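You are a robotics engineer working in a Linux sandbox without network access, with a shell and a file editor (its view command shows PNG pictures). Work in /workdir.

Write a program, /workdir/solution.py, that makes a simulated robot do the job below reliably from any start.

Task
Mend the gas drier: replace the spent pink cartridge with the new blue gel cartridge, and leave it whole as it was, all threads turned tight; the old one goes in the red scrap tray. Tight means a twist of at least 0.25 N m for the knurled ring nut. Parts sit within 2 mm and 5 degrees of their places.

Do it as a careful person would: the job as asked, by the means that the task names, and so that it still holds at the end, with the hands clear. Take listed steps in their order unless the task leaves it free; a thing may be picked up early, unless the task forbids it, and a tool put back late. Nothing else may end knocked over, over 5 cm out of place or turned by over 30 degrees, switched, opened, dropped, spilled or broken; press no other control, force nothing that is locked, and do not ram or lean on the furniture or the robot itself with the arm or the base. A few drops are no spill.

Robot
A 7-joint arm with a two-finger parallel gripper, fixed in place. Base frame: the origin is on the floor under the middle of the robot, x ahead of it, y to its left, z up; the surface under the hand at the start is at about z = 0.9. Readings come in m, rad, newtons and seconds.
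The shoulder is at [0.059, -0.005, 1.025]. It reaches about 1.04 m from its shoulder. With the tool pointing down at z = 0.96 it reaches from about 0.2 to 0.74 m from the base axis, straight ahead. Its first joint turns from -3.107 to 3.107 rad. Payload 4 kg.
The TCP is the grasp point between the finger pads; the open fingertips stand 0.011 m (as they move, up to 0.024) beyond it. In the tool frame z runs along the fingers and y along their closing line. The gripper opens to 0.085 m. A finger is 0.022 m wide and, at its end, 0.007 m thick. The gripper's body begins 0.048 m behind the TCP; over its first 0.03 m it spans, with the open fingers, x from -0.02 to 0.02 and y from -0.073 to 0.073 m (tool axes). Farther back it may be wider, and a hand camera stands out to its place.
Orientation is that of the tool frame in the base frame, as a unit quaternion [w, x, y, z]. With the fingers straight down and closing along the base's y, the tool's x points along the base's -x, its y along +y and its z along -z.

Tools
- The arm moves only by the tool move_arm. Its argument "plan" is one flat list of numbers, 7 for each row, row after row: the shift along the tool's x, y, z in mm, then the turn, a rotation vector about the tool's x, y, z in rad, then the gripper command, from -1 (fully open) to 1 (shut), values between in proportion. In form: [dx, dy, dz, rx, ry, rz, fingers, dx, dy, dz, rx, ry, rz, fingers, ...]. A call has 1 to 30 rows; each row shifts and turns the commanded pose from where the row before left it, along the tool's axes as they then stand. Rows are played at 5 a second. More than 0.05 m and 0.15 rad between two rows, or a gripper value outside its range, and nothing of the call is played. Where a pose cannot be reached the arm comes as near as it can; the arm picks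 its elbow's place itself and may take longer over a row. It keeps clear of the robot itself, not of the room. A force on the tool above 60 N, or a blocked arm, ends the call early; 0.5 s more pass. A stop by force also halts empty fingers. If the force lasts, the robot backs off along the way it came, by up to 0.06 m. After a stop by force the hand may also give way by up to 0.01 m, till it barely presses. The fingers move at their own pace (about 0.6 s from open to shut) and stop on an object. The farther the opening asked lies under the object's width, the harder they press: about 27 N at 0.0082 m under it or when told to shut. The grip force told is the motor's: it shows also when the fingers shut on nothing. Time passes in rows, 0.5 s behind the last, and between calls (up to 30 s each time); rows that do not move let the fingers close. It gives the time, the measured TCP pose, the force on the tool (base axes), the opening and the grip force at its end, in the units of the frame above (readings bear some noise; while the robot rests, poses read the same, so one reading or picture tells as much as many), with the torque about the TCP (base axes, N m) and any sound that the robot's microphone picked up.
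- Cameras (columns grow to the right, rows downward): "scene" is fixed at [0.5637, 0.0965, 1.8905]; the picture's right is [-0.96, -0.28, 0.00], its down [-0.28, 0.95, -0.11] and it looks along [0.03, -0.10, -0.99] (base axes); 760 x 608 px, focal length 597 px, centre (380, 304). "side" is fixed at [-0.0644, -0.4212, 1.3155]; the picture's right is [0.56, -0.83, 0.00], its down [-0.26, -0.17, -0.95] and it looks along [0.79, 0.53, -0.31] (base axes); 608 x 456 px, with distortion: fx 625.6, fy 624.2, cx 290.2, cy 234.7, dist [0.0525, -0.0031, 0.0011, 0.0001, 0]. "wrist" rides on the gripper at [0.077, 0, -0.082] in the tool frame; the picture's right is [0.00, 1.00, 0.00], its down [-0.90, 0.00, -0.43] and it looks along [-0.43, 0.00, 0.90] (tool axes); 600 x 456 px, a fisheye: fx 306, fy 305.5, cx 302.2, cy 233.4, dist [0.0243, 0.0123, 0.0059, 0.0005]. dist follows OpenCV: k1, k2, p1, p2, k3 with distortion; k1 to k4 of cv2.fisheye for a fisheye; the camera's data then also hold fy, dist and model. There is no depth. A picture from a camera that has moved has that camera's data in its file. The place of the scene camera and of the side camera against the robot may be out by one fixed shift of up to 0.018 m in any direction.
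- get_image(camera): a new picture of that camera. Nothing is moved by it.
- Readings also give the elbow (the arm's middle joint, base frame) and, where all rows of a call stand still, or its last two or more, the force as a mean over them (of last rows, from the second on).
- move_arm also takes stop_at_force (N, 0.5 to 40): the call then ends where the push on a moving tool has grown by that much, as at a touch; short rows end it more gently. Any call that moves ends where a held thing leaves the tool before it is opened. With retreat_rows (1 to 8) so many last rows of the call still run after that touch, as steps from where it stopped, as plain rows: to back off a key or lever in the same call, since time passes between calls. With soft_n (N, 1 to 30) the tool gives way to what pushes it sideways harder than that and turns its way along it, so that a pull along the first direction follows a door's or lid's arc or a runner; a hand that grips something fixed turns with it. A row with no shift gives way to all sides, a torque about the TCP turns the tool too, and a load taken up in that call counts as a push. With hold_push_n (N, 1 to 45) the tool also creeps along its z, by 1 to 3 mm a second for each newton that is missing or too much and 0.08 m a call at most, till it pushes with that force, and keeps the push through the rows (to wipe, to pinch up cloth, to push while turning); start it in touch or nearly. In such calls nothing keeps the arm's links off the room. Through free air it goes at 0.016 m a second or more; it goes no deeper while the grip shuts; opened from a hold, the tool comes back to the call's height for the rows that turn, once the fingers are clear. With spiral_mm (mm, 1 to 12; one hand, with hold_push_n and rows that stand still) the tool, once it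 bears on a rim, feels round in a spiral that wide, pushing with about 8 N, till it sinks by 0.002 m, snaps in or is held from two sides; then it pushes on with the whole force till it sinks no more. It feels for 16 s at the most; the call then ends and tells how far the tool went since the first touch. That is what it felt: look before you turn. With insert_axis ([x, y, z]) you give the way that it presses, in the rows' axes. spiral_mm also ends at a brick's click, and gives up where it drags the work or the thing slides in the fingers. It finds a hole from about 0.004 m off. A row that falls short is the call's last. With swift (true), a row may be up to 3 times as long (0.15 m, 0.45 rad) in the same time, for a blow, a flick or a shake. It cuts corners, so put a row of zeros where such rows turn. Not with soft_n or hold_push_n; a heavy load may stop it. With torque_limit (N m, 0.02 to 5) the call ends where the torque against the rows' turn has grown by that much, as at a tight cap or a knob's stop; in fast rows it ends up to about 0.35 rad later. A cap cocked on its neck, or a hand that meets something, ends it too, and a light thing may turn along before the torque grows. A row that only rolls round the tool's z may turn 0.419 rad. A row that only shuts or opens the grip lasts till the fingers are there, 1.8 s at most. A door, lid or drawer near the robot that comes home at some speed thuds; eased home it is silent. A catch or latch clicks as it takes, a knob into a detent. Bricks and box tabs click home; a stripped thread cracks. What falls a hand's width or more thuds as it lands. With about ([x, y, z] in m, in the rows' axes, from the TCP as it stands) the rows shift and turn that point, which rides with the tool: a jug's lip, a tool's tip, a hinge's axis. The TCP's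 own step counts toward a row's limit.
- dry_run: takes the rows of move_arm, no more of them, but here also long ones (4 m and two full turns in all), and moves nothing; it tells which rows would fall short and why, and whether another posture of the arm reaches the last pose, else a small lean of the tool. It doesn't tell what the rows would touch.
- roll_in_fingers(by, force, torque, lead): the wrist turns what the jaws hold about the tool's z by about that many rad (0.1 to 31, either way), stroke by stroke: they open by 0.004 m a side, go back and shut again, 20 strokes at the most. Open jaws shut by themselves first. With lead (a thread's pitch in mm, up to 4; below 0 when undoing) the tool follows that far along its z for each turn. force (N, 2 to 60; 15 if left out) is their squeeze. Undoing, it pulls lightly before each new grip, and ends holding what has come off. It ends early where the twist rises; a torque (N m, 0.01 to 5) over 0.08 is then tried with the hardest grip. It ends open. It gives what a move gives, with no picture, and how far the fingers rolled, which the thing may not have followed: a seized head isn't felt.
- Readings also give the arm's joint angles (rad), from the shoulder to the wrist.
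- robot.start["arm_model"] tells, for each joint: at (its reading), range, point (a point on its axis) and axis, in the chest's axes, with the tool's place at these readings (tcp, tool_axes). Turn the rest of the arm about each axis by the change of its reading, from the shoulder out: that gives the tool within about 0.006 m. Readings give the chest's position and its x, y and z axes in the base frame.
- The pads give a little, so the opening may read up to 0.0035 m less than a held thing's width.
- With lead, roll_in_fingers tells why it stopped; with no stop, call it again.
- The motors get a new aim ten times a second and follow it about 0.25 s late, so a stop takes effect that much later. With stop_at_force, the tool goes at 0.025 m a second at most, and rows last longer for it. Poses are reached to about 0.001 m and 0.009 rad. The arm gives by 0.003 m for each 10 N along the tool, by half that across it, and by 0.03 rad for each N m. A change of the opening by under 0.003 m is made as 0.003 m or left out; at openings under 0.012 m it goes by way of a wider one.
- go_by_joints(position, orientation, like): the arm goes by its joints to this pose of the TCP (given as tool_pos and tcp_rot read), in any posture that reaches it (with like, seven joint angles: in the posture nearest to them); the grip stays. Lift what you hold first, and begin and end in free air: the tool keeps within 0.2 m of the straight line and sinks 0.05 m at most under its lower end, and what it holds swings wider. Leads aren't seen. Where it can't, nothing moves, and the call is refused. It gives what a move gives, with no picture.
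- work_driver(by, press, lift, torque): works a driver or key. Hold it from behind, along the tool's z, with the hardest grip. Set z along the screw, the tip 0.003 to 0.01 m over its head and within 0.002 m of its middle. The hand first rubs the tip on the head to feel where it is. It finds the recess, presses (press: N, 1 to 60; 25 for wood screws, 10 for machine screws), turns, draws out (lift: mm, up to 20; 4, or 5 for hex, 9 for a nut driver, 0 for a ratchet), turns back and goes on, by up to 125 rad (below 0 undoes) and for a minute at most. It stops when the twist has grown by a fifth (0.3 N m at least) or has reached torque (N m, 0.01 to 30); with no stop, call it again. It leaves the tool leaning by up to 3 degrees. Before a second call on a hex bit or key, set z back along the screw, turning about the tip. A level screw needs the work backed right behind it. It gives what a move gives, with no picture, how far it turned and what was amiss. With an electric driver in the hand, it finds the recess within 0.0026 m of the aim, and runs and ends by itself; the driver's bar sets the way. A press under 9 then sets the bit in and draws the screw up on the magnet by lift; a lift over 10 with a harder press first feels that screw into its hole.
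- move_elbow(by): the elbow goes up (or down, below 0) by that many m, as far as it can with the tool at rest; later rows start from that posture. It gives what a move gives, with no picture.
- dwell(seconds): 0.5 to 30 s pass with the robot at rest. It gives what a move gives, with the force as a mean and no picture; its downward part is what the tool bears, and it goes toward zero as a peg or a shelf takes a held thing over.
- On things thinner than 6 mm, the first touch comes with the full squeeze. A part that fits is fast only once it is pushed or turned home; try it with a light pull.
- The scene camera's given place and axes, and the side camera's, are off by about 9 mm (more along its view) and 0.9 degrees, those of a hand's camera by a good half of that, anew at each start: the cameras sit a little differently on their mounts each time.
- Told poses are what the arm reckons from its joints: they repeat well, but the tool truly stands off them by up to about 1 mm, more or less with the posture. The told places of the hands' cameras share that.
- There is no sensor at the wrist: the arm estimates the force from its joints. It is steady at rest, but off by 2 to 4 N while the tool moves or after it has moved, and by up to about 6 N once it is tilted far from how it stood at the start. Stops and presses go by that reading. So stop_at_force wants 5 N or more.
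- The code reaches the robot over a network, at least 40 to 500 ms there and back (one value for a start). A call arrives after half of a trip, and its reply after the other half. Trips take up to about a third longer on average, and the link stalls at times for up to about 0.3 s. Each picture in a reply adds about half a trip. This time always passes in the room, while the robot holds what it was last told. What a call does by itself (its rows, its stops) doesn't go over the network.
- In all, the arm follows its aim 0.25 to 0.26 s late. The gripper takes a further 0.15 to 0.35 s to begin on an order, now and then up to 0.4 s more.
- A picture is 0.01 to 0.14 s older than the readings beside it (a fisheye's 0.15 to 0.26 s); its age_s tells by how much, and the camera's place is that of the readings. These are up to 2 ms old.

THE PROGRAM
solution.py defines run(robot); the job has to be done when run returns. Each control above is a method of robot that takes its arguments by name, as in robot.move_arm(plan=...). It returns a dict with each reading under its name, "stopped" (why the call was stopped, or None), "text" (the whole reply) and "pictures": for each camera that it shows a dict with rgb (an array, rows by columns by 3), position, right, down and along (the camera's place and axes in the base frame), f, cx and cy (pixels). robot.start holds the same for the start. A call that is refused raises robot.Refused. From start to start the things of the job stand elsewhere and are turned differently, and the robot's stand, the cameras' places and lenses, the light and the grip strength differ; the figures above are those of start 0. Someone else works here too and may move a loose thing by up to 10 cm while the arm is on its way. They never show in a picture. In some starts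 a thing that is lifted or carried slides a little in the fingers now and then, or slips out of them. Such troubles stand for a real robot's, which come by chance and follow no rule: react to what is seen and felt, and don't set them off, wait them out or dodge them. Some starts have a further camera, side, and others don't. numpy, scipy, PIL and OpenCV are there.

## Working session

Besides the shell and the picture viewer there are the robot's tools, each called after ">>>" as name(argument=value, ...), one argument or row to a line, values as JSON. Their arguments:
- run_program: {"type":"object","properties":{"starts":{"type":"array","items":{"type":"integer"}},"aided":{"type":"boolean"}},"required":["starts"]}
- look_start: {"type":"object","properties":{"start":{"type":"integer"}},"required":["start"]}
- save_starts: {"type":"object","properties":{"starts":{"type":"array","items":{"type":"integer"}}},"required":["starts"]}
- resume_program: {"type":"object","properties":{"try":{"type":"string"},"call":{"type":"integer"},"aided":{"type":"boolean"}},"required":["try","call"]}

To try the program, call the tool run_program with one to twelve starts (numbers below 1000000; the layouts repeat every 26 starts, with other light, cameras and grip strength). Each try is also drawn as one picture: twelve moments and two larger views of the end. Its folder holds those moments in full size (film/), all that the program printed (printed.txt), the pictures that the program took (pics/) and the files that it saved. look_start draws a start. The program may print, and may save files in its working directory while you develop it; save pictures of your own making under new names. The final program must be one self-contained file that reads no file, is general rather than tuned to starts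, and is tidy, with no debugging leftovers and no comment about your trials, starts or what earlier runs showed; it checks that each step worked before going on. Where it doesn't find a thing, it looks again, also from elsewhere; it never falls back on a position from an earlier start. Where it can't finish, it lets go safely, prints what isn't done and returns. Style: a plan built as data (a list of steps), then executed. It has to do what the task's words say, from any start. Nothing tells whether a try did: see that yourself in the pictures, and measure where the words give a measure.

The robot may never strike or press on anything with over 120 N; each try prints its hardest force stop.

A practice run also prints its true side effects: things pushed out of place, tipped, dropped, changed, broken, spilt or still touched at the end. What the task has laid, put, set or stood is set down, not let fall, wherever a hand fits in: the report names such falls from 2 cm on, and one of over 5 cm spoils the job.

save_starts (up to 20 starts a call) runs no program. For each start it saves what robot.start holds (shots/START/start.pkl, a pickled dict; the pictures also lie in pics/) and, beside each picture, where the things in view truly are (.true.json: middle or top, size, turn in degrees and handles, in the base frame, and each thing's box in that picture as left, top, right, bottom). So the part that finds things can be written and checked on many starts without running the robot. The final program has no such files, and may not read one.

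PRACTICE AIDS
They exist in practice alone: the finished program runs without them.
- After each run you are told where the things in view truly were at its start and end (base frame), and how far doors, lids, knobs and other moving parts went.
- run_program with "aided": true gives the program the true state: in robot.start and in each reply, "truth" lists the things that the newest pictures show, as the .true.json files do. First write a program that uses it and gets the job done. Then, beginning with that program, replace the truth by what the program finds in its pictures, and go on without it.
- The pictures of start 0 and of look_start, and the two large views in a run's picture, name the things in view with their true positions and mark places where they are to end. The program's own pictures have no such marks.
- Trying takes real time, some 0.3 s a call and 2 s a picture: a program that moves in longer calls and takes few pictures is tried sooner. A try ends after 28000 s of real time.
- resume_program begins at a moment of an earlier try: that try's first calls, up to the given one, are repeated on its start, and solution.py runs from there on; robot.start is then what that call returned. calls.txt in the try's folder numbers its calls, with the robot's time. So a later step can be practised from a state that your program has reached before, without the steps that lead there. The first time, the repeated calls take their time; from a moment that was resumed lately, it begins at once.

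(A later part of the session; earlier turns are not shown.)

View /workdir/v/a.png

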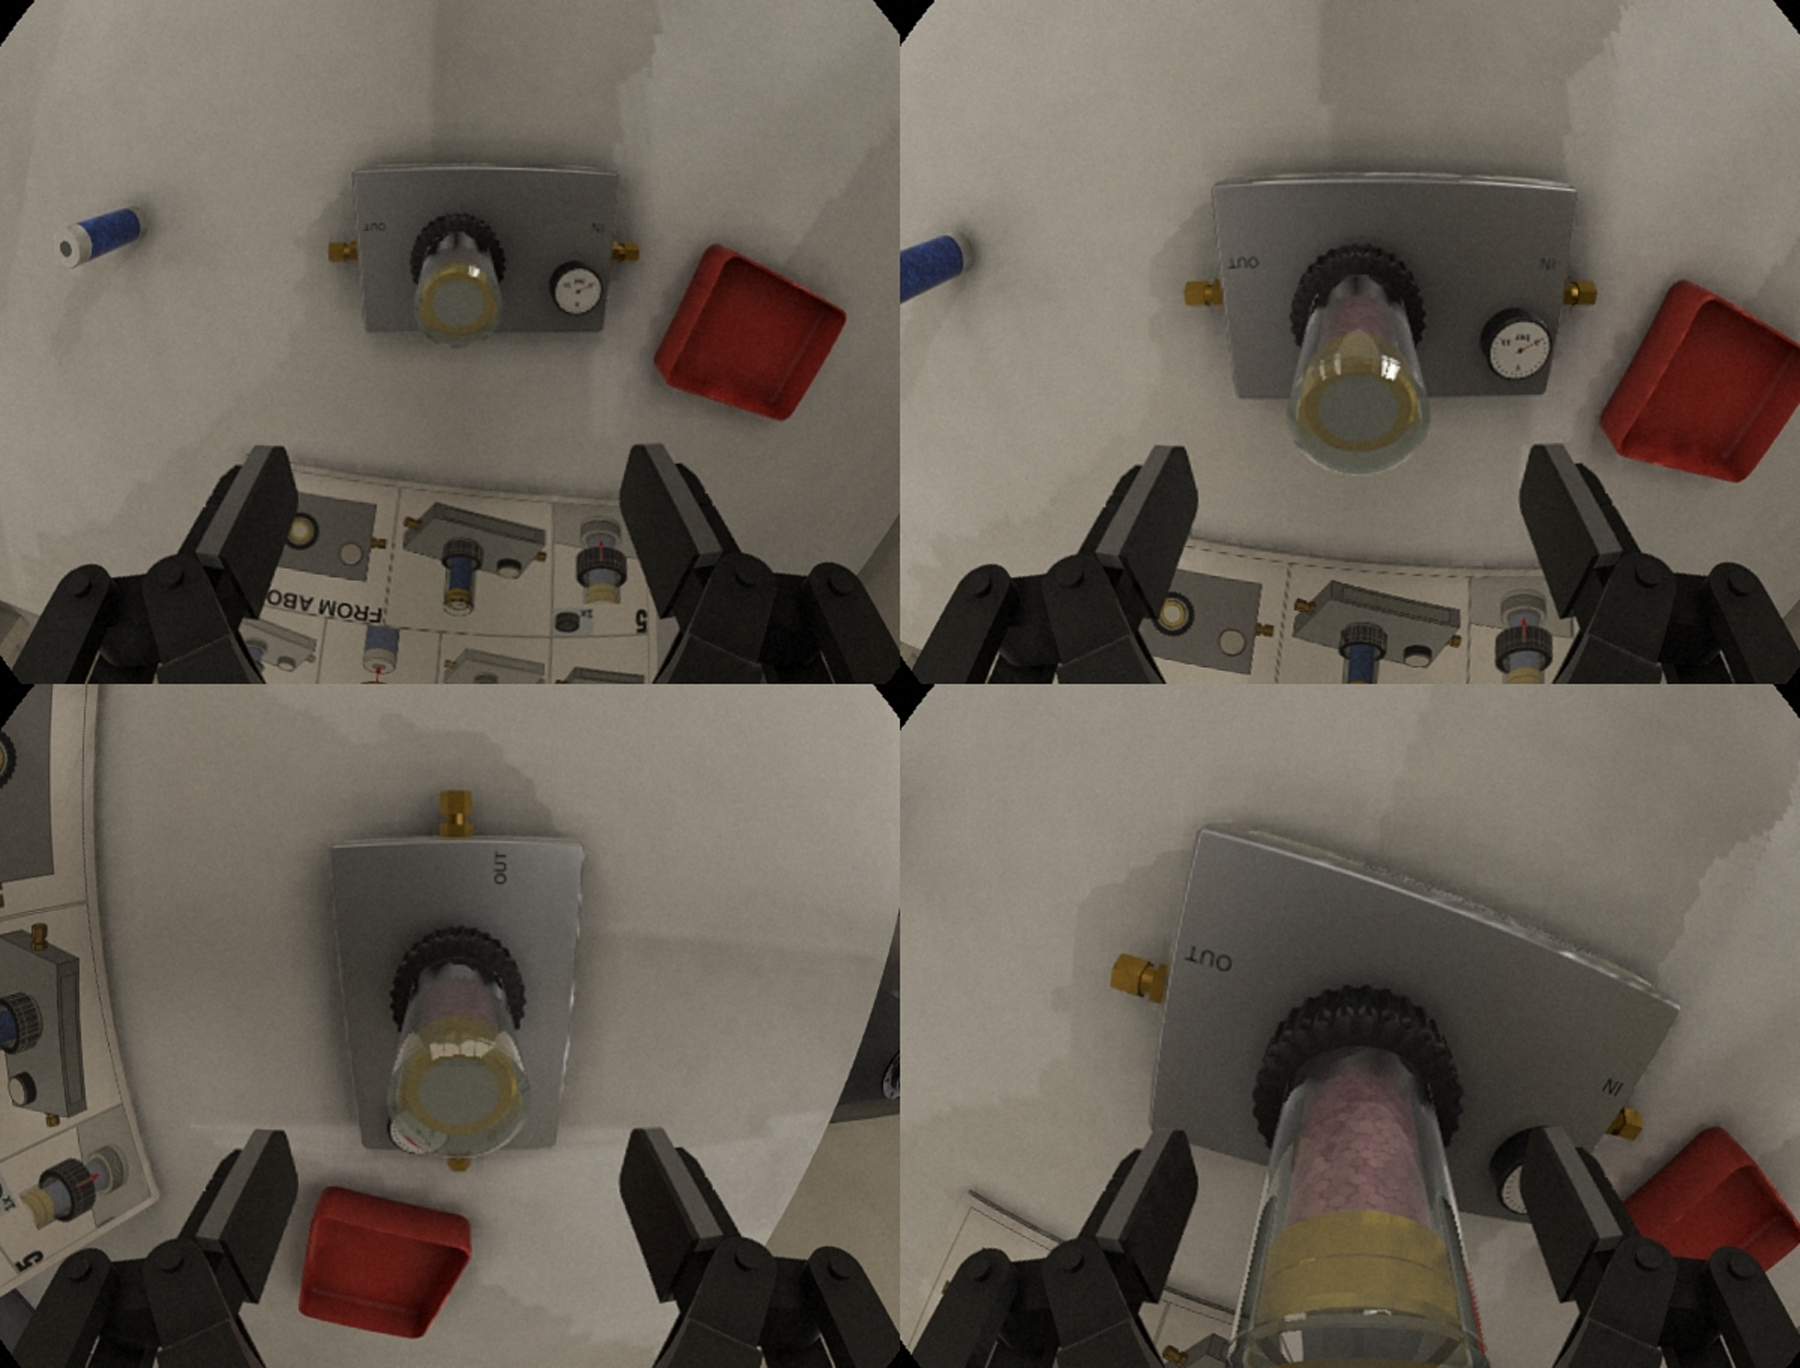

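View /workdir/v/b.png

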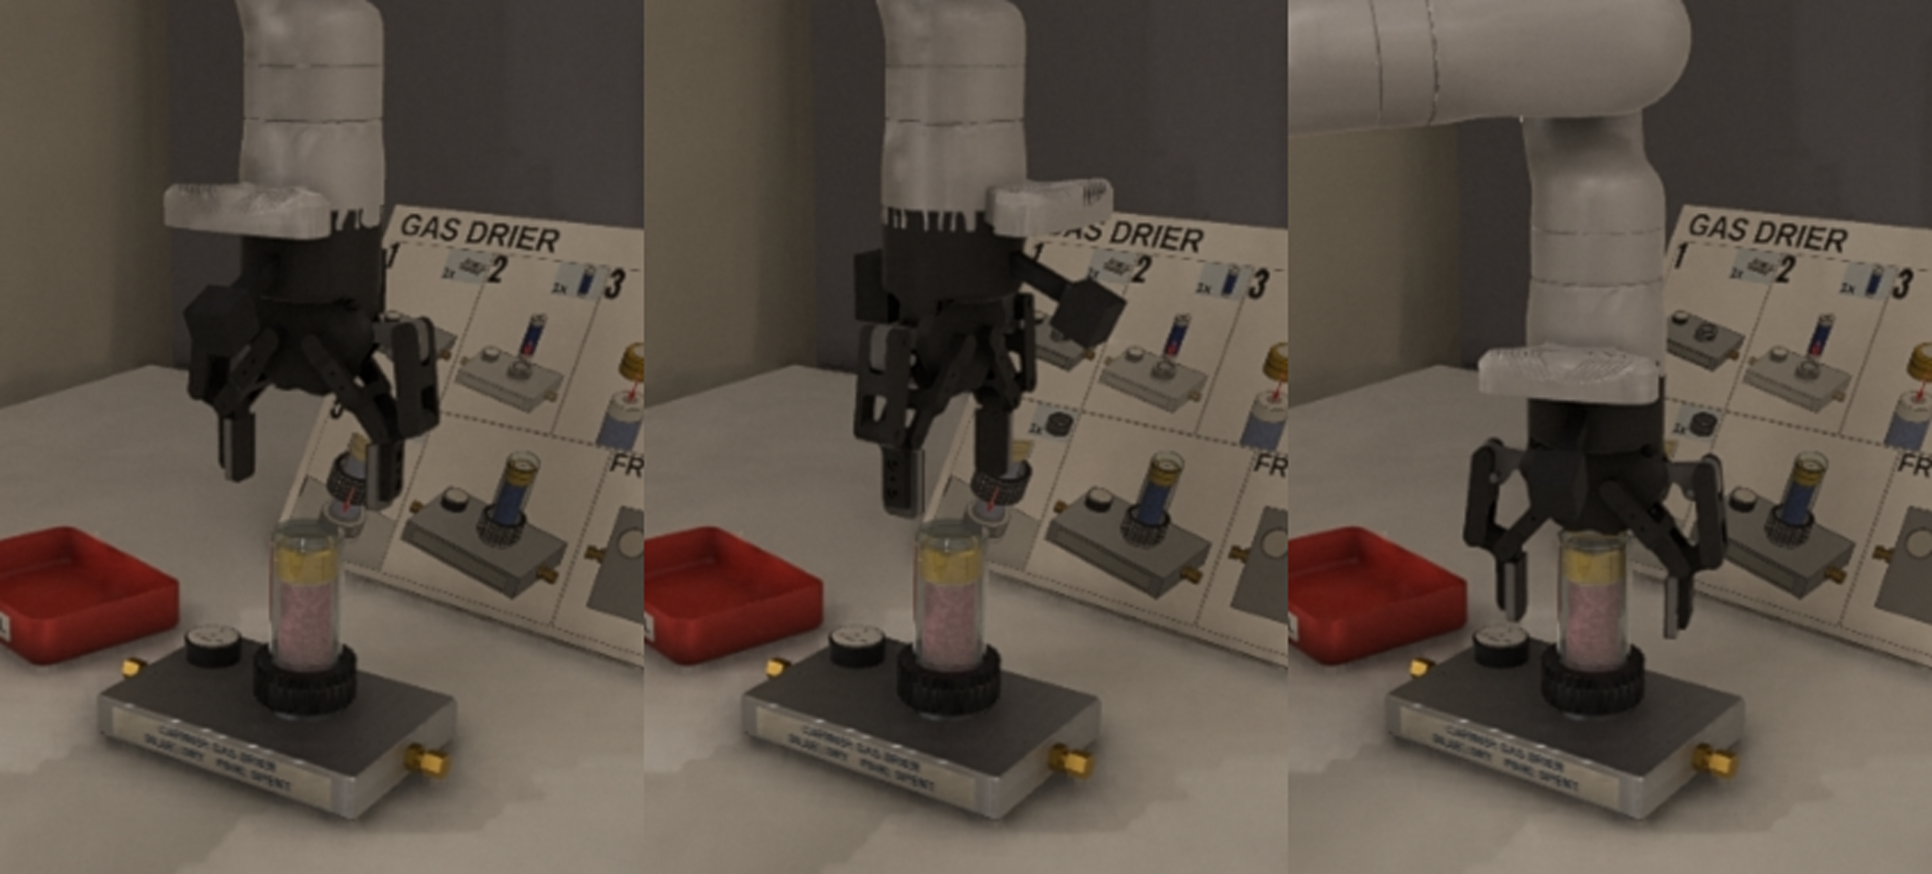

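```bash
cd /workdir; cat > kin.py <<'EOF'
import numpy as np
from scipy.spatial.transform import Rotation as Rot
def attitude(heading, tilt=0.0):
    return Rot.from_euler('ZYX',[heading,-tilt,np.pi]).as_matrix()
class Kin:
    def __init__(s,start):
        m=start['arm_model']; o=np.array(start['chest position']); A=np.array(start['chest axes'])
        s.at=np.array(m['at']); s.rng=np.array(m['range'])
        s.pt=np.array(m['point'])@A+o; s.ax=np.array(m['axis'])@A; s.ax/=np.linalg.norm(s.ax,axis=1)[:,None]
        s.tcp=np.array(m['tcp'])@A+o; s.R=(np.array(m['tool_axes'])@A).T
    def fk(s,q):
        R=np.eye(3);t=np.zeros(3);P=[];X=[]
        Rs=Rot.from_rotvec(s.ax*(q-s.at)[:,None]).as_matrix()
        for i in range(7):
            P.append(R@s.pt[i]+t);X.append(R@s.ax[i])
            t=t+R@(s.pt[i]-Rs[i]@s.pt[i]);R=R@Rs[i]
        return R@s.tcp+t,R@s.R,np.array(P),np.array(X)
    def ik(s,q,p,R,n=30,w=0.0):
        q=q.copy()
        for _ in range(n):
            pc,Rc,P,X=s.fk(q)
            e=np.r_[p-pc,0.3*Rot.from_matrix(R@Rc.T).as_rotvec()]
            J=np.vstack([np.cross(X,pc-P).T,0.3*X.T])
            Ji=J.T@np.linalg.inv(J@J.T+1e-4*np.eye(6))
            z=np.zeros(7);z[2]=-w*q[2]
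            dq=Ji@e+(np.eye(7)-Ji@J)@z
            q=np.clip(q+dq*min(1,0.3/np.abs(dq).max()),s.rng[:,0],s.rng[:,1])
        return q,np.linalg.norm(e)
EOF
cat > t1.py <<'EOF'
from kin import *
import pickle
np.set_printoptions(precision=2,suppress=True,linewidth=150)
st=pickle.load(open('shots/0/start.pkl','rb'));K=Kin(st)
for d in (0.47,0.59,0.70):
  for w in (0,0.2):
    print('d',d,'w',w)
    c=np.array([d,0,0.956])
    q,e=K.ik(np.array([0,.5,0,1.1,0,1.5,-1.0]),c,attitude(-1.0),w=0.3)
    for th in np.linspace(0,52,8): q,e=K.ik(q,c,attitude(-1.0,np.radians(th)),w=w,n=5)
    q0=q
    for sg in (np.arange(-60,40,10),np.arange(-60,-130,-10)):
        q=q0
        for a in sg:
            q,e=K.ik(q,c,attitude(np.radians(a),np.radians(52)),w=w,n=8)
            if a%20==0: print(a,q,round(e,4),K.fk(q)[2][3])
for i in (1,7,25,19): print(pickle.load(open(f'shots/{i}/start.pkl','rb'))['joint angles'])
EOF
python3 t1.py
cat > t2.py <<'EOF'
import pickle,numpy as np,cv2,json
out=[]
for i in range(26):
    st=pickle.load(open(f'shots/{i}/start.pkl','rb'));c=st['pictures']['scene']
    xs=np.arange(1.2,-0.05,-0.004);ys=np.arange(0.75,-0.85,-0.004)
    X,Y=np.meshgrid(xs,ys,indexing='ij');P=np.stack([X,Y,0*X+0.9],-1)-c['position']
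    z=P@c['along'];u=c['f']*(P@c['right'])/z+c['cx'];v=c['f']*(P@c['down'])/z+c['cy']
    im=cv2.remap(c['rgb'][...,::-1].copy(),u.astype('f4'),v.astype('f4'),cv2.INTER_LINEAR)
    cv2.circle(im,(int(0.75/0.004),int(1.14/0.004)),5,(0,255,0),-1);cv2.putText(im,str(i),(5,25),0,0.9,(0,255,255),2)
    out.append(im)
out+=[out[0]*0]*4
cv2.imwrite('v/a.png',np.vstack([np.hstack(out[i:i+5]) for i in range(0,30,5)]))
EOF
python3 t2.py
```

```text
d 0.47 w 0
-60 [ 0.78  0.44  0.2   2.1   1.03  1.02 -2.4 ] 0.0 [0.19 0.12 1.4 ]
-40 [ 0.78  0.31  0.21  2.36  1.43  0.8  -2.51] 0.0 [0.16 0.09 1.43]
-20 [ 0.64  0.19  0.24  2.53  2.09  0.63 -2.74] 0.0241 [0.13 0.04 1.44]
0 [ 0.02  0.11  0.02  2.53  3.05  0.53 -3.05] 0.0838 [ 0.11 -0.    1.44]
20 [-1.28  0.12 -0.81  2.53  3.05  0.52 -3.05] 0.3319 [ 0.07 -0.05  1.44]
-60 [ 0.78  0.44  0.2   2.1   1.03  1.02 -2.4 ] 0.0 [0.19 0.12 1.4 ]
-80 [ 0.74  0.57  0.23  1.84  0.76  1.24 -2.36] 0.0 [0.23 0.15 1.38]
-100 [ 0.66  0.7   0.28  1.57  0.55  1.47 -2.37] 0.0 [0.28 0.16 1.34]
-120 [ 0.55  0.83  0.33  1.33  0.37  1.69 -2.42] 0.0 [0.33 0.16 1.31]
d 0.47 w 0.2
-60 [ 0.64  0.44  0.01  2.1   1.08  1.09 -2.45] 0.0 [0.21 0.1  1.41]
-40 [ 0.61  0.31  0.    2.35  1.44  0.87 -2.52] 0.0 [0.17 0.07 1.43]
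-20 [ 0.44  0.19  0.01  2.53  2.05  0.67 -2.7 ] 0.0197 [0.13 0.03 1.44]
0 [-0.09  0.12 -0.1   2.53  3.05  0.53 -3.05] 0.0803 [ 0.11 -0.01  1.44]
20 [-1.32  0.14 -0.86  2.53  3.05  0.52 -3.05] 0.3285 [ 0.07 -0.05  1.44]
-60 [ 0.64  0.44  0.01  2.1   1.08  1.09 -2.45] 0.0 [0.21 0.1  1.41]
-80 [ 0.59  0.57  0.02  1.83  0.84  1.31 -2.44] 0.0 [0.25 0.12 1.38]
-100 [ 0.5   0.7   0.02  1.57  0.66  1.54 -2.48] 0.0 [0.3  0.12 1.35]
-120 [ 0.39  0.81  0.02  1.32  0.51  1.76 -2.56] 0.0 [0.35 0.11 1.31]
d 0.59 w 0
-60 [ 0.79  0.64  0.48  1.77  0.86  0.88 -2.06] 0.0 [0.24 0.18 1.36]
-40 [ 0.86  0.52  0.59  2.05  1.28  0.52 -2.2 ] 0.0 [0.2  0.16 1.39]
-20 [ 0.69  0.4   0.54  2.25  2.27  0.36 -2.8 ] 0.0 [0.19 0.1  1.41]
0 [-0.09  0.33 -0.1   2.31  3.05  0.41 -3.05] 0.0041 [ 0.2  -0.02  1.42]
20 [-1.01  0.61 -1.02  2.21  3.05  0.22 -2.41] 0.0033 [ 0.18 -0.2   1.37]
-60 [ 0.79  0.64  0.48  1.77  0.86  0.88 -2.06] 0.0 [0.24 0.18 1.36]
-80 [ 0.72  0.79  0.47  1.45  0.6   1.22 -2.03] 0.0 [0.29 0.19 1.32]
-100 [ 0.61  0.95  0.5   1.1   0.41  1.57 -2.06] 0.0 [0.35 0.19 1.27]
-120 [ 0.46  1.13  0.53  0.68  0.26  1.96 -2.14] 0.0 [0.41 0.16 1.2 ]
d 0.59 w 0.2
-60 [ 0.5   0.6   0.04  1.76  1.08  1.07 -2.22] 0.0 [0.27 0.11 1.37]
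-40 [ 0.44  0.47  0.01  2.04  1.44  0.79 -2.3 ] 0.0 [0.24 0.08 1.4 ]
-20 [ 0.27  0.37  0.    2.24  2.05  0.54 -2.53] 0.0 [0.21 0.04 1.42]
0 [-0.12  0.34 -0.15  2.31  3.03  0.41 -3.02] 0.0 [ 0.2  -0.02  1.42]
20 [-0.99  0.6  -1.    2.21  3.05  0.22 -2.48] 0.0243 [ 0.18 -0.2   1.38]
-60 [ 0.5   0.6   0.04  1.76  1.08  1.07 -2.22] 0.0 [0.27 0.11 1.37]
-80 [ 0.47  0.76  0.02  1.44  0.87  1.38 -2.22] 0.0 [0.32 0.12 1.33]
-100 [ 0.4   0.92  0.02  1.08  0.72  1.69 -2.25] 0.0 [0.37 0.13 1.28]
-120 [ 0.32  1.11  0.02  0.66  0.62  2.03 -2.31] 0.0 [0.42 0.11 1.21]
d 0.7 w 0
-60 [ 0.67  0.83  0.52  1.39  0.67  0.91 -1.78] 0.0 [0.31 0.19 1.31]
-40 [ 0.71  0.69  0.6   1.7   0.92  0.48 -1.79] 0.0 [0.27 0.17 1.35]
-20 [ 0.89  0.77  1.09  1.92  1.2  -0.21 -1.88] 0.0 [0.25 0.22 1.32]
0 [ 0.79  0.83  1.26  2.    1.09 -0.78 -1.49] 0.0 [0.29 0.22 1.3 ]
20 [ 0.54  0.83  1.2   1.92  1.22 -1.15 -1.24] 0.0 [0.34 0.15 1.3 ]
-60 [ 0.67  0.83  0.52  1.39  0.67  0.91 -1.78] 0.0 [0.31 0.19 1.31]
-80 [ 0.58  1.01  0.52  0.96  0.48  1.36 -1.8 ] 0.0 [0.36 0.19 1.24]
-100 [ 0.37  1.34  0.55  0.15  0.34  2.   -1.79] 0.0 [0.44 0.14 1.12]
-120 [ 0.16  1.53  0.79  0.03  0.03  2.04 -1.96] 0.1593 [0.48 0.06 1.04]
d 0.7 w 0.2
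-60 [ 0.42  0.79  0.06  1.37  1.01  1.1  -1.97] 0.0 [0.33 0.12 1.32]
-40 [ 0.34  0.64  0.02  1.69  1.32  0.76 -2.03] 0.0 [0.3  0.08 1.36]
-20 [ 0.21  0.54  0.02  1.9   1.84  0.43 -2.23] 0.0 [0.27 0.04 1.39]
0 [-0.18  0.52 -0.24  1.97  2.75  0.26 -2.69] 0.0001 [ 0.26 -0.04  1.39]
20 [-0.73  0.7  -0.8   1.88  3.05  0.07 -2.46] 0.0068 [ 0.25 -0.18  1.35]
-60 [ 0.42  0.79  0.06  1.37  1.01  1.1  -1.97] 0.0 [0.33 0.12 1.32]
-80 [ 0.39  0.98  0.02  0.95  0.87  1.5  -1.97] 0.0 [0.39 0.13 1.26]
-100 [ 0.34  1.35  0.04  0.13  0.84  2.02 -1.83] 0.0 [0.45 0.13 1.12]
-120 [ 0.21  1.8   0.18  0.03  0.88  2.04 -1.38] 0.3464 [0.46 0.08 0.93]
[-1.377, 0.152, 0.375, 1.325, -0.056, 1.676, -1.396]
[0.934, 0.113, 0.056, 1.037, -0.007, 1.991, 2.26]
[0.738, 0.251, 0.002, 1.021, 0.0, 1.869, 2.407]
[1.937, -0.293, 1.34, 1.501, 0.288, 1.703, 2.574]
```

View /workdir/v/a.png

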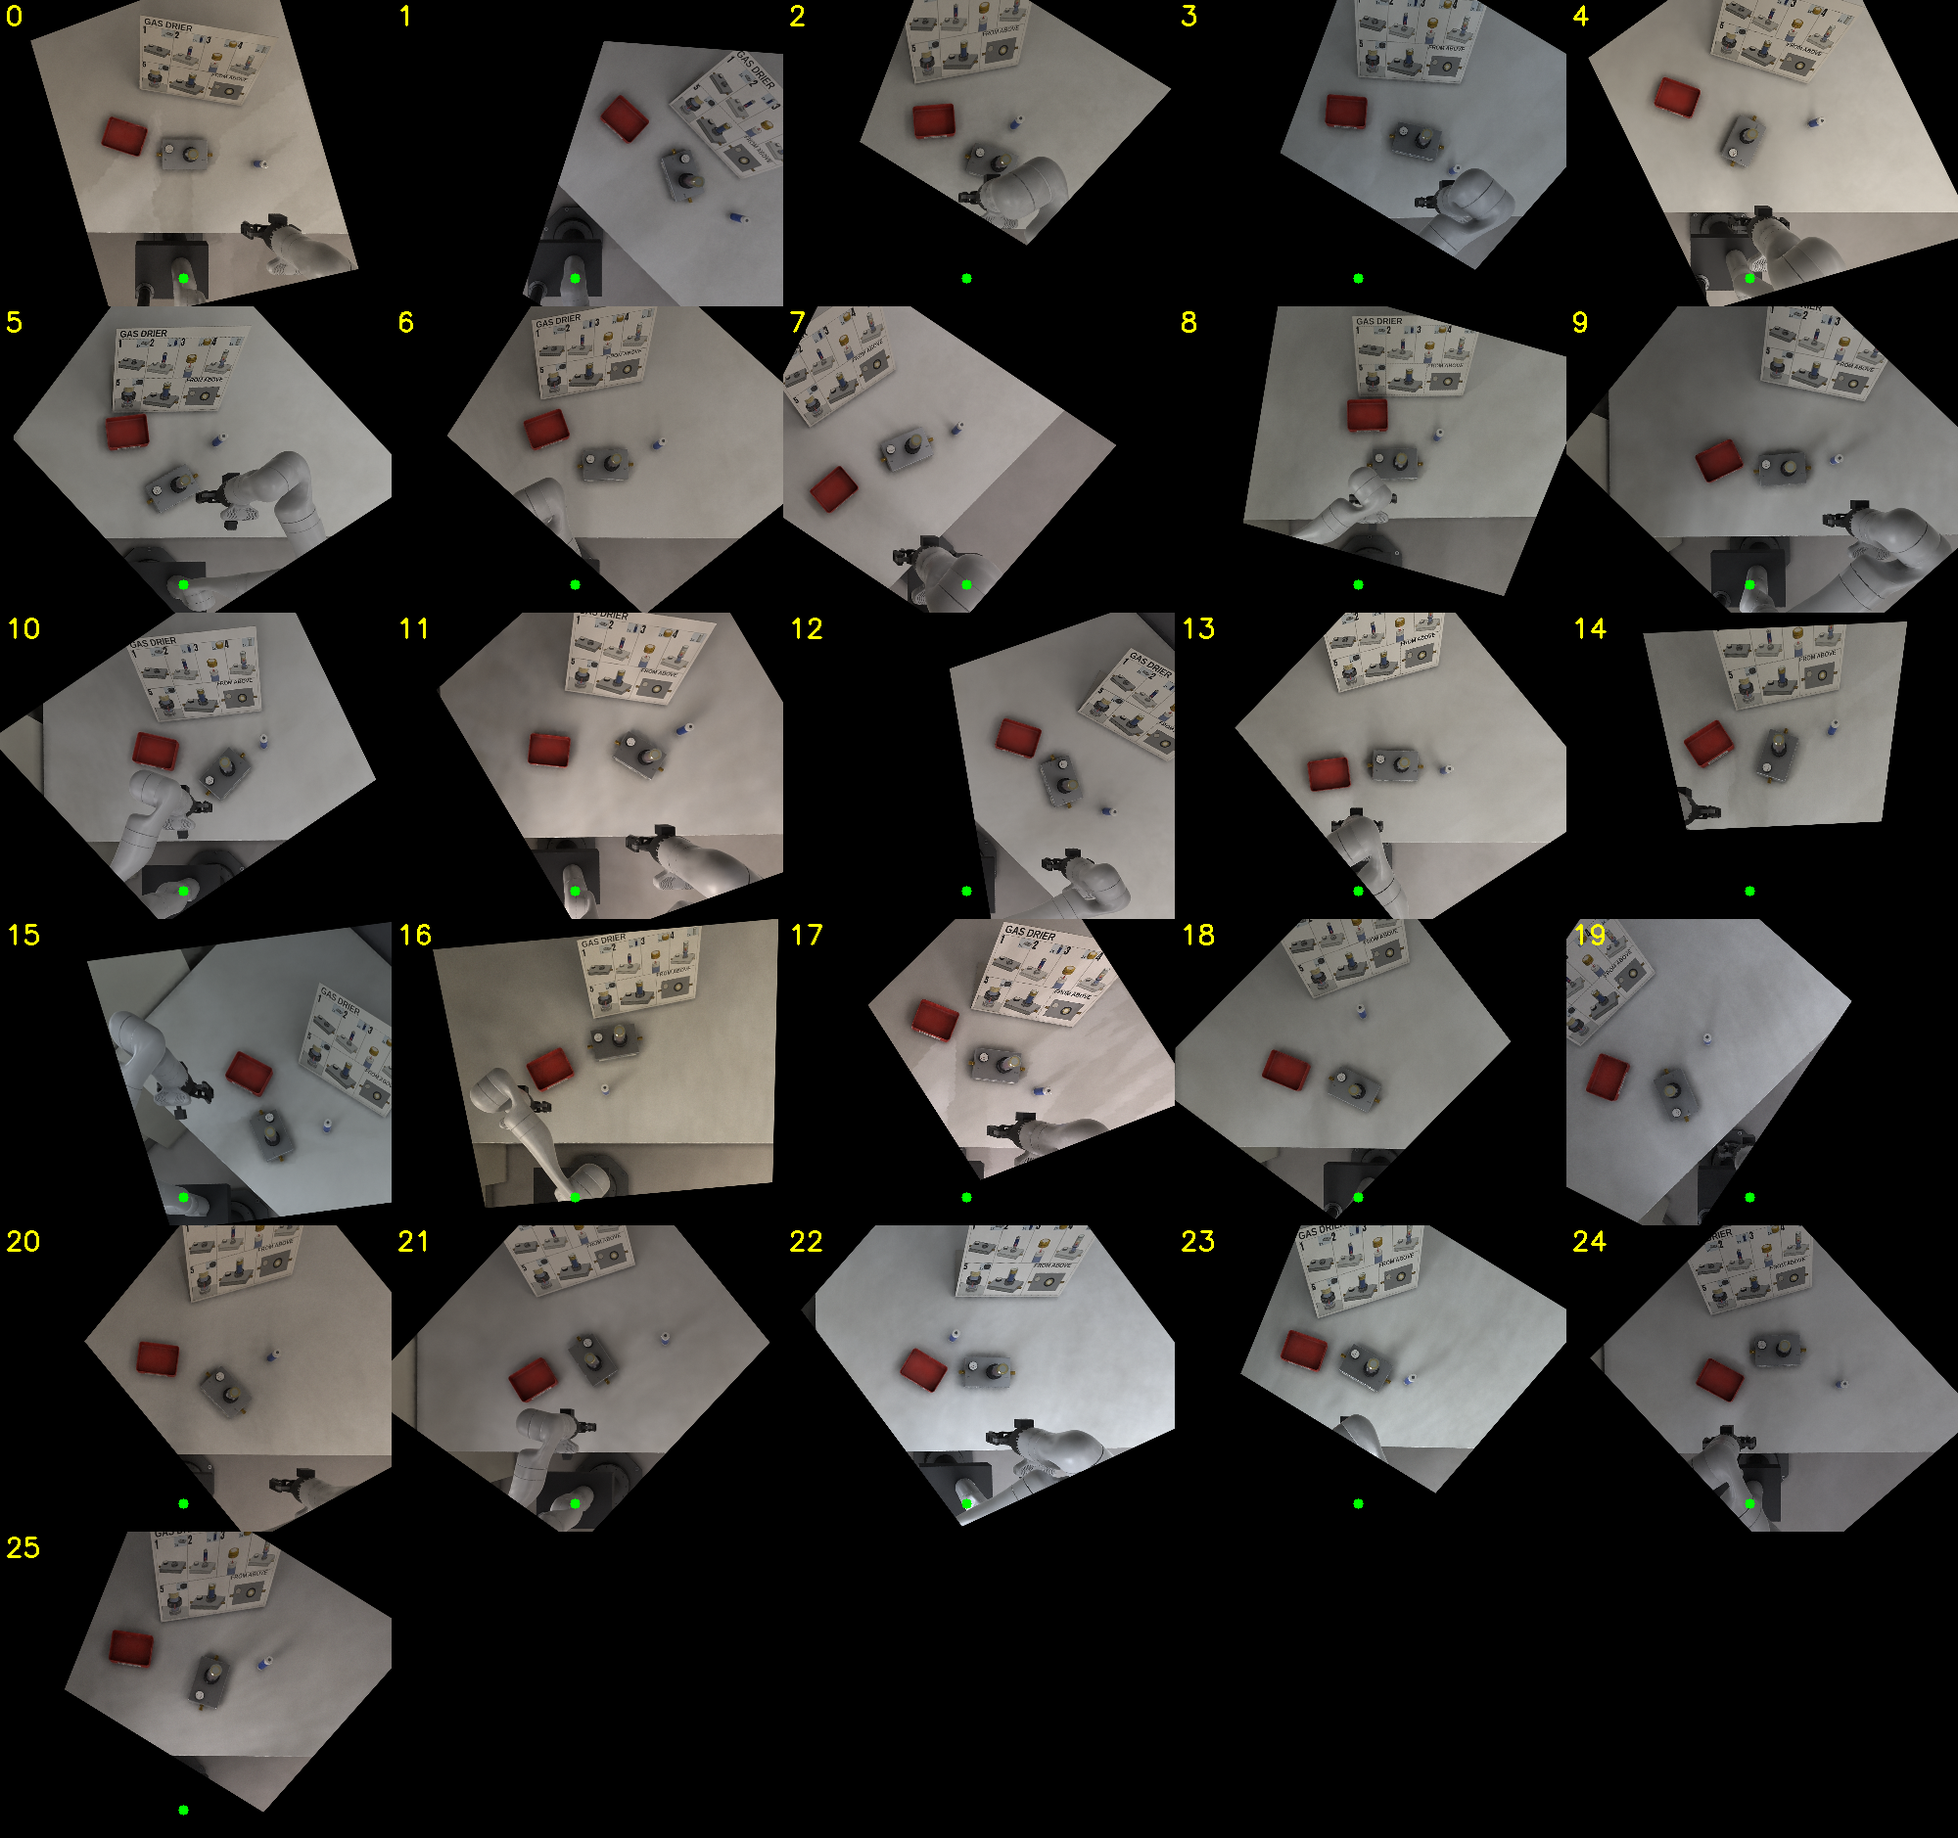

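```bash
cd /workdir; cat > lib.py <<'EOF'
import numpy as np, time
from scipy.spatial.transform import Rotation as Rot
np.set_printoptions(precision=4,suppress=True,linewidth=170)
def attitude(heading, tilt=0.0):
    return Rot.from_euler('ZYX',[heading,-tilt,np.pi]).as_matrix()
def wrap(a): return (a+np.pi)%(2*np.pi)-np.pi
class Arm:
    def __init__(s,robot):
        s.r=robot; s.last=robot.start
        s.g=-1 if s.last['grip_force']<3 and s.last['opening']>0.08 else (1 if s.last['grip_force']>3 else 1-2*s.last['opening']/0.085)
        s.h=None; s.sync()
    def measured(s):
        q=s.last['tcp_rot']; return np.array(s.last['tool_pos']),Rot.from_quat(q[1:]+q[:1]).as_matrix()
    def sync(s):
        s.p,s.R=s.measured()
        h=np.arctan2(s.R[0,1],-s.R[1,1]); t=np.arctan2(s.R[2,0],-s.R[2,2])
        if s.h is None:
            j=s.last['joint angles']; s.h=np.arctan2(s.p[1],s.p[0]-0.06)+j[6]+(j[4] if t>0.3 else 0)
        s.h+=wrap(h-s.h); s.t=t
    def show(s,tag=''):
        l=s.last; p,R=s.measured()
        extra=[x for x in l['text'].split('\n') if not x.split(':')[0] in ('t','tool_pos','tcp_rot','wrist_force','wrist_torque','opening','grip_force','joint angles','elbow','chest position','chest axes',"joints allow a turn about the tool's z of")]
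        print(f"{tag:10s} t={l['t']} p={p} e={np.round((p-s.p)*1e3,1)} er={np.round(Rot.from_matrix(R@s.R.T).as_rotvec(),3)} h={np.degrees(s.h):.0f} F={l['wrist_force']} T={l['wrist_torque']} o={l['opening']} g={l['grip_force']}",extra or '')
    def rows(s,poses,g):
        rows=[];p,R=s.p,s.R
        for P,Q in poses:
            rows.append([*(R.T@(P-p)*1000),*Rot.from_matrix(R.T@Q).as_rotvec(),g]);p,R=P,Q
        return rows
    def go(s,p=None,h=None,t=None,g=None,step=0.04,turn=0.14,rest=0,tag='',back=0.0,**kw):
        p=s.p if p is None else np.array(p,float); h=s.h if h is None else h; t=s.t if t is None else t
        if g is not None: s.g=g
        n=int(max(1,np.ceil(np.linalg.norm(p-s.p)/step),np.ceil(np.hypot(h-s.h,t-s.t)/turn)))
        p0=s.p+back*s.R[:,2]; p1=p+back*attitude(h,t)[:,2]
        poses=[]
        for f in np.arange(1,n+1)/n:
            R=attitude(s.h+f*(h-s.h),s.t+f*(t-s.t)); poses.append((p0+f*(p1-p0)-back*R[:,2],R))
        poses+=[poses[-1]]*rest
        rows=s.rows(poses,s.g); hs=s.h
        for i in range(0,len(rows),30):
            s.last=s.r.move_arm(plan=[float(x) for r in rows[i:i+30] for x in r],**kw)
            if s.last['stopped']: break
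        s.p,s.R,s.h,s.t=p,attitude(h,t),h,t
        if s.last['stopped'] or 'out of reach' in s.last['text'] or 'soft_n' in kw or 'hold_push_n' in kw: s.sync()
        s.show(tag); return s.last
    def grip(s,g,tag='grip'):
        s.g=g; s.last=s.r.move_arm(plan=[0,0,0,0,0,0,g]); s.show(tag); return s.last
    def truth(s,cam=None,names=('knurled ring nut','guard bell','gas drier base')):
        r=s.r.get_image(camera=cam) if cam else s.last
        T={t['name']:t for t in r.get('truth',[])}
        print('     TRUTH',[(n.split()[-1],T[n]['centre'],T[n]['yaw'],T[n]['tilt']) for n in names if n in T]); return T
EOF
cat > solution.py <<'EOF'
import sys; sys.path.insert(0,'/workdir')
from lib import *
def run(robot):
    T={t['name']:t for t in robot.start['truth']}
    c=np.array(T['knurled ring nut']['centre'])
    a=Arm(robot); th=np.radians(52); B=0.005
    az=np.arctan2(c[1],c[0]-0.06); h0=az-np.radians(95); h1=az-np.radians(35)
    at=lambda h,z: np.array([c[0],c[1],z])-B*attitude(h,th)[:,2]
    a.go([c[0],c[1],1.12],h0,0)
    a.go(at(h0,1.08),h0,th); print(a.last['joint angles'])
    a.truth('wrist')
    a.go(at(h0,0.954),step=0.005,stop_at_force=8,tag='down'); print(a.last['joint angles'])
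    a.truth('wrist');a.truth('side')
    z=0.954
    for k in range(3):
        a.grip(1); a.truth()
        for f in (0.15,0.5,1):
            h=h0+f*(h1-h0)
            a.go(at(h,z),h,back=B,turn=0.1,tag='turn',torque_limit=1.2); a.truth()
        print(a.last['joint angles'])
        a.truth('side')
        a.grip(-0.7)
        a.go(at(h0,z),h0,back=B,tag='back')
    a.truth('side')
EOF
```

```text
(no output)
```

>>> run_program(
  starts=[0],
  aided=true,
)

```text
start 0: the program ran to its end; ended at 38 s after 28 calls; force stops 0; side effects: none; picture: runs/004_start0/film.png
truly, at the start (base frame, m): gas drier base middle [0.588, 0.004, 0.926], turned -90.0 degrees; blue gel cartridge middle [0.553, -0.29, 0.942], turned -1.0 degrees; dust cap middle [0.588, -0.016, 1.02], turned -90.0 degrees; guard bell middle [0.588, -0.016, 0.993], turned -90.0 degrees; knurled ring nut middle [0.588, -0.016, 0.948], turned -90.0 degrees; spent pink cartridge middle [0.588, -0.016, 0.978], turned -90.0 degrees; scrap top [0.658, 0.242, 0.904], turned -108.0 degrees
truly, at the end (base frame, m): gas drier base middle [0.588, 0.004, 0.926], turned -90.0 degrees; blue gel cartridge middle [0.553, -0.29, 0.942], turned -1.0 degrees; dust cap middle [0.588, -0.016, 1.02], turned -90.0 degrees; guard bell middle [0.588, -0.016, 0.993], turned -90.0 degrees; knurled ring nut middle [0.588, -0.016, 0.949], turned 90.0 degrees; spent pink cartridge middle [0.588, -0.016, 0.978], turned -90.0 degrees; scrap top [0.658, 0.242, 0.904], turned -108.0 degrees; red scrap tray middle [0.658, 0.242, 0.917], turned -108.0 degrees; leaflet middle [0.916, -0.036, 1.033], turned -99.0 degrees
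8, -0.016, 0.993], -90.0, 0), ('base', [0.588, 0.004, 0.926], -90.0, 0)]
[0.684, 0.449, 0.4, 2.117, 1.506, 0.569, -2.335]
     TRUTH [('nut', [0.588, -0.016, 0.949], 30.0, 0), ('bell', [0.588, -0.016, 0.993], -90.0, 0), ('base', [0.588, 0.004, 0.926], -90.0, 0)]
grip       t=27.0 p=[ 0.5846 -0.0135  0.9569] e=[-0.2  0.1 -0.2] er=[-0.002 -0.004 -0.002] h=-37 F=[1.7, -1.1, -2.2] T=[0.16, 0.02, -0.1] o=0.0723 g=0.0 ['mean force: [2.33, -1.52, -0.69]']
back       t=29.2 p=[ 0.5879 -0.0113  0.9576] e=[-0.6  0.8  0.5] er=[-0.    -0.002  0.   ] h=-97 F=[0.1, 1.3, -0.3] T=[-0.23, 0.09, -0.14] o=0.0723 g=0.0 
grip       t=30.8 p=[ 0.5887 -0.0115  0.9576] e=[0.2 0.6 0.5] er=[ 0.001 -0.003  0.001] h=-97 F=[2.6, 1.7, 0.5] T=[-0.11, -0.02, -0.13] o=0.0578 g=26.7 ['mean force: [1.84, 1.38, 0.04]']
     TRUTH [('nut', [0.588, -0.016, 0.949], 30.0, 0), ('bell', [0.588, -0.016, 0.993], -90.0, 0), ('base', [0.588, 0.004, 0.926], -90.0, 0)]
turn       t=31.8 p=[ 0.5877 -0.0116  0.9579] e=[-0.1  0.5  0.8] er=[ 0.001 -0.002 -0.002] h=-88 F=[2.1, -0.7, -0.3] T=[-0.15, 0.15, -0.11] o=0.0578 g=26.4 
     TRUTH [('nut', [0.588, -0.016, 0.949], 39.0, 0), ('bell', [0.588, -0.016, 0.993], -90.0, 0), ('base', [0.588, 0.004, 0.926], -90.0, 0)]
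turn       t=33.1 p=[ 0.5865 -0.0117  0.9578] e=[0.1 0.7 0.7] er=[-0.004 -0.003 -0.002] h=-67 F=[2.8, -1.1, -0.3] T=[0.05, 0.08, -0.21] o=0.0578 g=26.5 
     TRUTH [('nut', [0.588, -0.016, 0.949], 60.0, 0), ('bell', [0.588, -0.016, 0.993], -90.0, 0), ('base', [0.588, 0.004, 0.926], -90.0, 0)]
turn       t=34.9 p=[ 0.5841 -0.0131  0.958 ] e=[-0.7  0.5  0.9] er=[-0.003 -0.006  0.002] h=-37 F=[2.1, -0.7, 1.7] T=[0.21, 0.16, -0.19] o=0.0578 g=26.9 
     TRUTH [('nut', [0.588, -0.016, 0.949], 90.0, 0), ('bell', [0.588, -0.016, 0.993], -90.0, 0), ('base', [0.588, 0.004, 0.926], -90.0, 0)]
[0.681, 0.447, 0.394, 2.122, 1.518, 0.571, -2.346]
     TRUTH [('nut', [0.588, -0.016, 0.949], 90.0, 0), ('bell', [0.588, -0.016, 0.993], -90.0, 0), ('base', [0.588, 0.004, 0.926], -90.0, 0)]
grip       t=36.2 p=[ 0.5842 -0.0131  0.9569] e=[-0.6  0.5 -0.2] er=[ 0.001 -0.002  0.002] h=-37 F=[1.2, -1.9, -0.1] T=[0.27, 0.21, 0.08] o=0.0729 g=0.1 ['mean force: [1.15, -1.57, 0.7]']
back       t=38.3 p=[ 0.5876 -0.0109  0.9577] e=[-0.9  1.2  0.6] er=[ 0.001 -0.001 -0.   ] h=-97 F=[1.0, 0.3, -1.6] T=[-0.14, 0.13, -0.16] o=0.0729 g=0.1 
     TRUTH [('nut', [0.588, -0.016, 0.949], 90.0, 0), ('bell', [0.588, -0.016, 0.993], -90.0, 0), ('base', [0.588, 0.004, 0.926], -90.0, 0)]
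```

```bash
cd /workdir; head -22 runs/004_start0/printed.txt | cut -c1-260; ls runs/004_start0/pics/*.png; cat > m.py <<'EOF'
import sys,cv2,glob,numpy as np
# m.py run pattern cols scale [x0 y0 x1 y1]
fs=[]
for p in sys.argv[2].split(','): fs+=sorted(glob.glob(glob.glob(f'runs/{sys.argv[1]}*')[0]+f'/pics/*{p}*.png'))
n=int(sys.argv[3]);s=float(sys.argv[4]);ims=[]
for f in fs:
    im=cv2.imread(f)
    if len(sys.argv)>5: x0,y0,x1,y1=map(int,sys.argv[5:9]);im=im[y0:y1,x0:x1]
    im=cv2.resize(im,None,fx=s,fy=s,interpolation=cv2.INTER_CUBIC if s>1 else cv2.INTER_AREA);cv2.putText(im,f.split('/')[-1][:-4],(3,15),0,0.5,(0,255,255),1);ims.append(im)
H=max(i.shape[0] for i in ims);W=max(i.shape[1] for i in ims)
ims=[np.pad(i,((0,H-i.shape[0]),(0,W-i.shape[1]),(0,0))) for i in ims]
while len(ims)%n: ims.append(ims[0]*0)
cv2.imwrite('v/m.png',np.vstack([np.hstack(ims[i:i+n]) for i in range(0,len(ims),n)]))
EOF
python3 m.py 004 0[0-9][1-9]_ 3 1.1
```

```text
           t=2.8 p=[ 0.588  -0.016   1.1203] e=[0.  0.  0.3] er=[0.001 0.001 0.004] h=-97 F=[-0.3, 1.9, 0.1] T=[-0.34, 0.0, 0.02] o=0.0851 g=0.0 
           t=4.7 p=[ 0.5882 -0.0128  1.084 ] e=[-0.3 -0.7  0.9] er=[-0.    -0.001 -0.003] h=-97 F=[0.1, 1.7, -0.6] T=[-0.18, 0.02, -0.04] o=0.0851 g=0.2 
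[0.552, 0.782, 0.382, 0.977, 0.583, 1.754, -1.908]
     TRUTH [('nut', [0.588, -0.016, 0.948], -90.0, 0), ('bell', [0.588, -0.016, 0.993], -90.0, 0), ('base', [0.588, 0.004, 0.926], -90.0, 0)]
down       t=10.6 p=[ 0.5886 -0.0126  0.957 ] e=[ 0.1 -0.5 -0.1] er=[ 0.     0.002 -0.005] h=-97 F=[1.5, 1.8, -0.7] T=[-0.22, 0.12, -0.11] o=0.0851 g=0.1 
[0.553, 0.894, 0.347, 1.178, 0.548, 1.524, -2.114]
     TRUTH [('nut', [0.588, -0.016, 0.948], -90.0, 0), ('bell', [0.588, -0.016, 0.993], -90.0, 0), ('base', [0.588, 0.004, 0.926], -90.0, 0)]
     TRUTH [('nut', [0.588, -0.016, 0.948], -90.0, 0), ('bell', [0.588, -0.016, 0.993], -90.0, 0), ('base', [0.588, 0.004, 0.926], -90.0, 0)]
grip       t=12.4 p=[ 0.5884 -0.0124  0.9574] e=[-0.1 -0.3  0.3] er=[ 0.     0.003 -0.002] h=-97 F=[1.5, 1.5, -0.4] T=[-0.33, -0.18, -0.06] o=0.0578 g=26.8 ['mean force: [1.26, 2.22, -0.24]']
     TRUTH [('nut', [0.588, -0.016, 0.948], -90.0, 0), ('bell', [0.588, -0.016, 0.993], -90.0, 0), ('base', [0.588, 0.004, 0.926], -90.0, 0)]
turn       t=13.4 p=[ 0.5876 -0.0125  0.9574] e=[-0.2 -0.4  0.3] er=[-0.     0.001  0.002] h=-88 F=[3.6, -0.1, -0.6] T=[-0.03, 0.22, -0.28] o=0.0578 g=25.8 
     TRUTH [('nut', [0.588, -0.016, 0.948], -80.0, 0), ('bell', [0.588, -0.016, 0.993], -90.0, 0), ('base', [0.588, 0.004, 0.926], -90.0, 0)]
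turn       t=14.7 p=[ 0.5863 -0.0127  0.9575] e=[-0.1 -0.3  0.4] er=[-0.004  0.    -0.001] h=-67 F=[3.3, 0.5, -0.3] T=[-0.01, 0.12, -0.24] o=0.0578 g=26.3 
     TRUTH [('nut', [0.588, -0.016, 0.948], -60.0, 0), ('bell', [0.588, -0.016, 0.993], -90.0, 0), ('base', [0.588, 0.004, 0.926], -90.0, 0)]
turn       t=16.5 p=[ 0.5848 -0.014   0.9577] e=[-0.  -0.4  0.6] er=[-0.004 -0.002  0.004] h=-37 F=[3.0, -1.6, -1.7] T=[-0.02, 0.01, 0.06] o=0.0578 g=26.3 
     TRUTH [('nut', [0.588, -0.016, 0.948], -29.0, 0), ('bell', [0.588, -0.016, 0.993], -90.0, 0), ('base', [0.588, 0.004, 0.926], -90.0, 0)]
[0.702, 0.45, 0.426, 2.119, 1.503, 0.552, -2.327]
     TRUTH [('nut', [0.588, -0.016, 0.948], -29.0, 0), ('bell', [0.588, -0.016, 0.993], -90.0, 0), ('base', [0.588, 0.004, 0.926], -90.0, 0)]
grip       t=17.8 p=[ 0.5848 -0.014   0.9577] e=[-0.  -0.4  0.6] er=[-0.003 -0.001  0.002] h=-37 F=[1.5, -2.0, -1.5] T=[0.22, 0.02, 0.01] o=0.0729 g=0.1 ['mean force: [1.89, -1.88, -1.74]']
back       t=20.0 p=[ 0.588  -0.012   0.9576] e=[-0.5  0.1  0.5] er=[ 0.002 -0.002  0.   ] h=-97 F=[0.1, -1.0, -1.5] T=[-0.11, 0.03, -0.09] o=0.0729 g=0.0 
grip       t=21.6 p=[ 0.5885 -0.0121  0.9579] e=[ 0.  -0.   0.8] er=[-0.    -0.002  0.   ] h=-97 F=[-0.5, -0.6, -2.1] T=[-0.16, 0.0, 0.05] o=0.0584 g=26.6 ['mean force: [-0.14, -0.67, -1.81]']
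     TRUTH [('nut', [0.588, -0.016, 0.948], -30.0, 0), ('bell', [0.588, -0.016, 0.993], -90.0, 0), ('base', [0.588, 0.004, 0.926], -90.0, 0)]
runs/004_start0/pics/000_scene.png
runs/004_start0/pics/000_side.png
runs/004_start0/pics/000_wrist.png
runs/004_start0/pics/003_wrist.png
runs/004_start0/pics/006_wrist.png
runs/004_start0/pics/007_side.png
runs/004_start0/pics/013_side.png
runs/004_start0/pics/021_side.png
runs/004_start0/pics/030_side.png
runs/004_start0/pics/034_side.png
```

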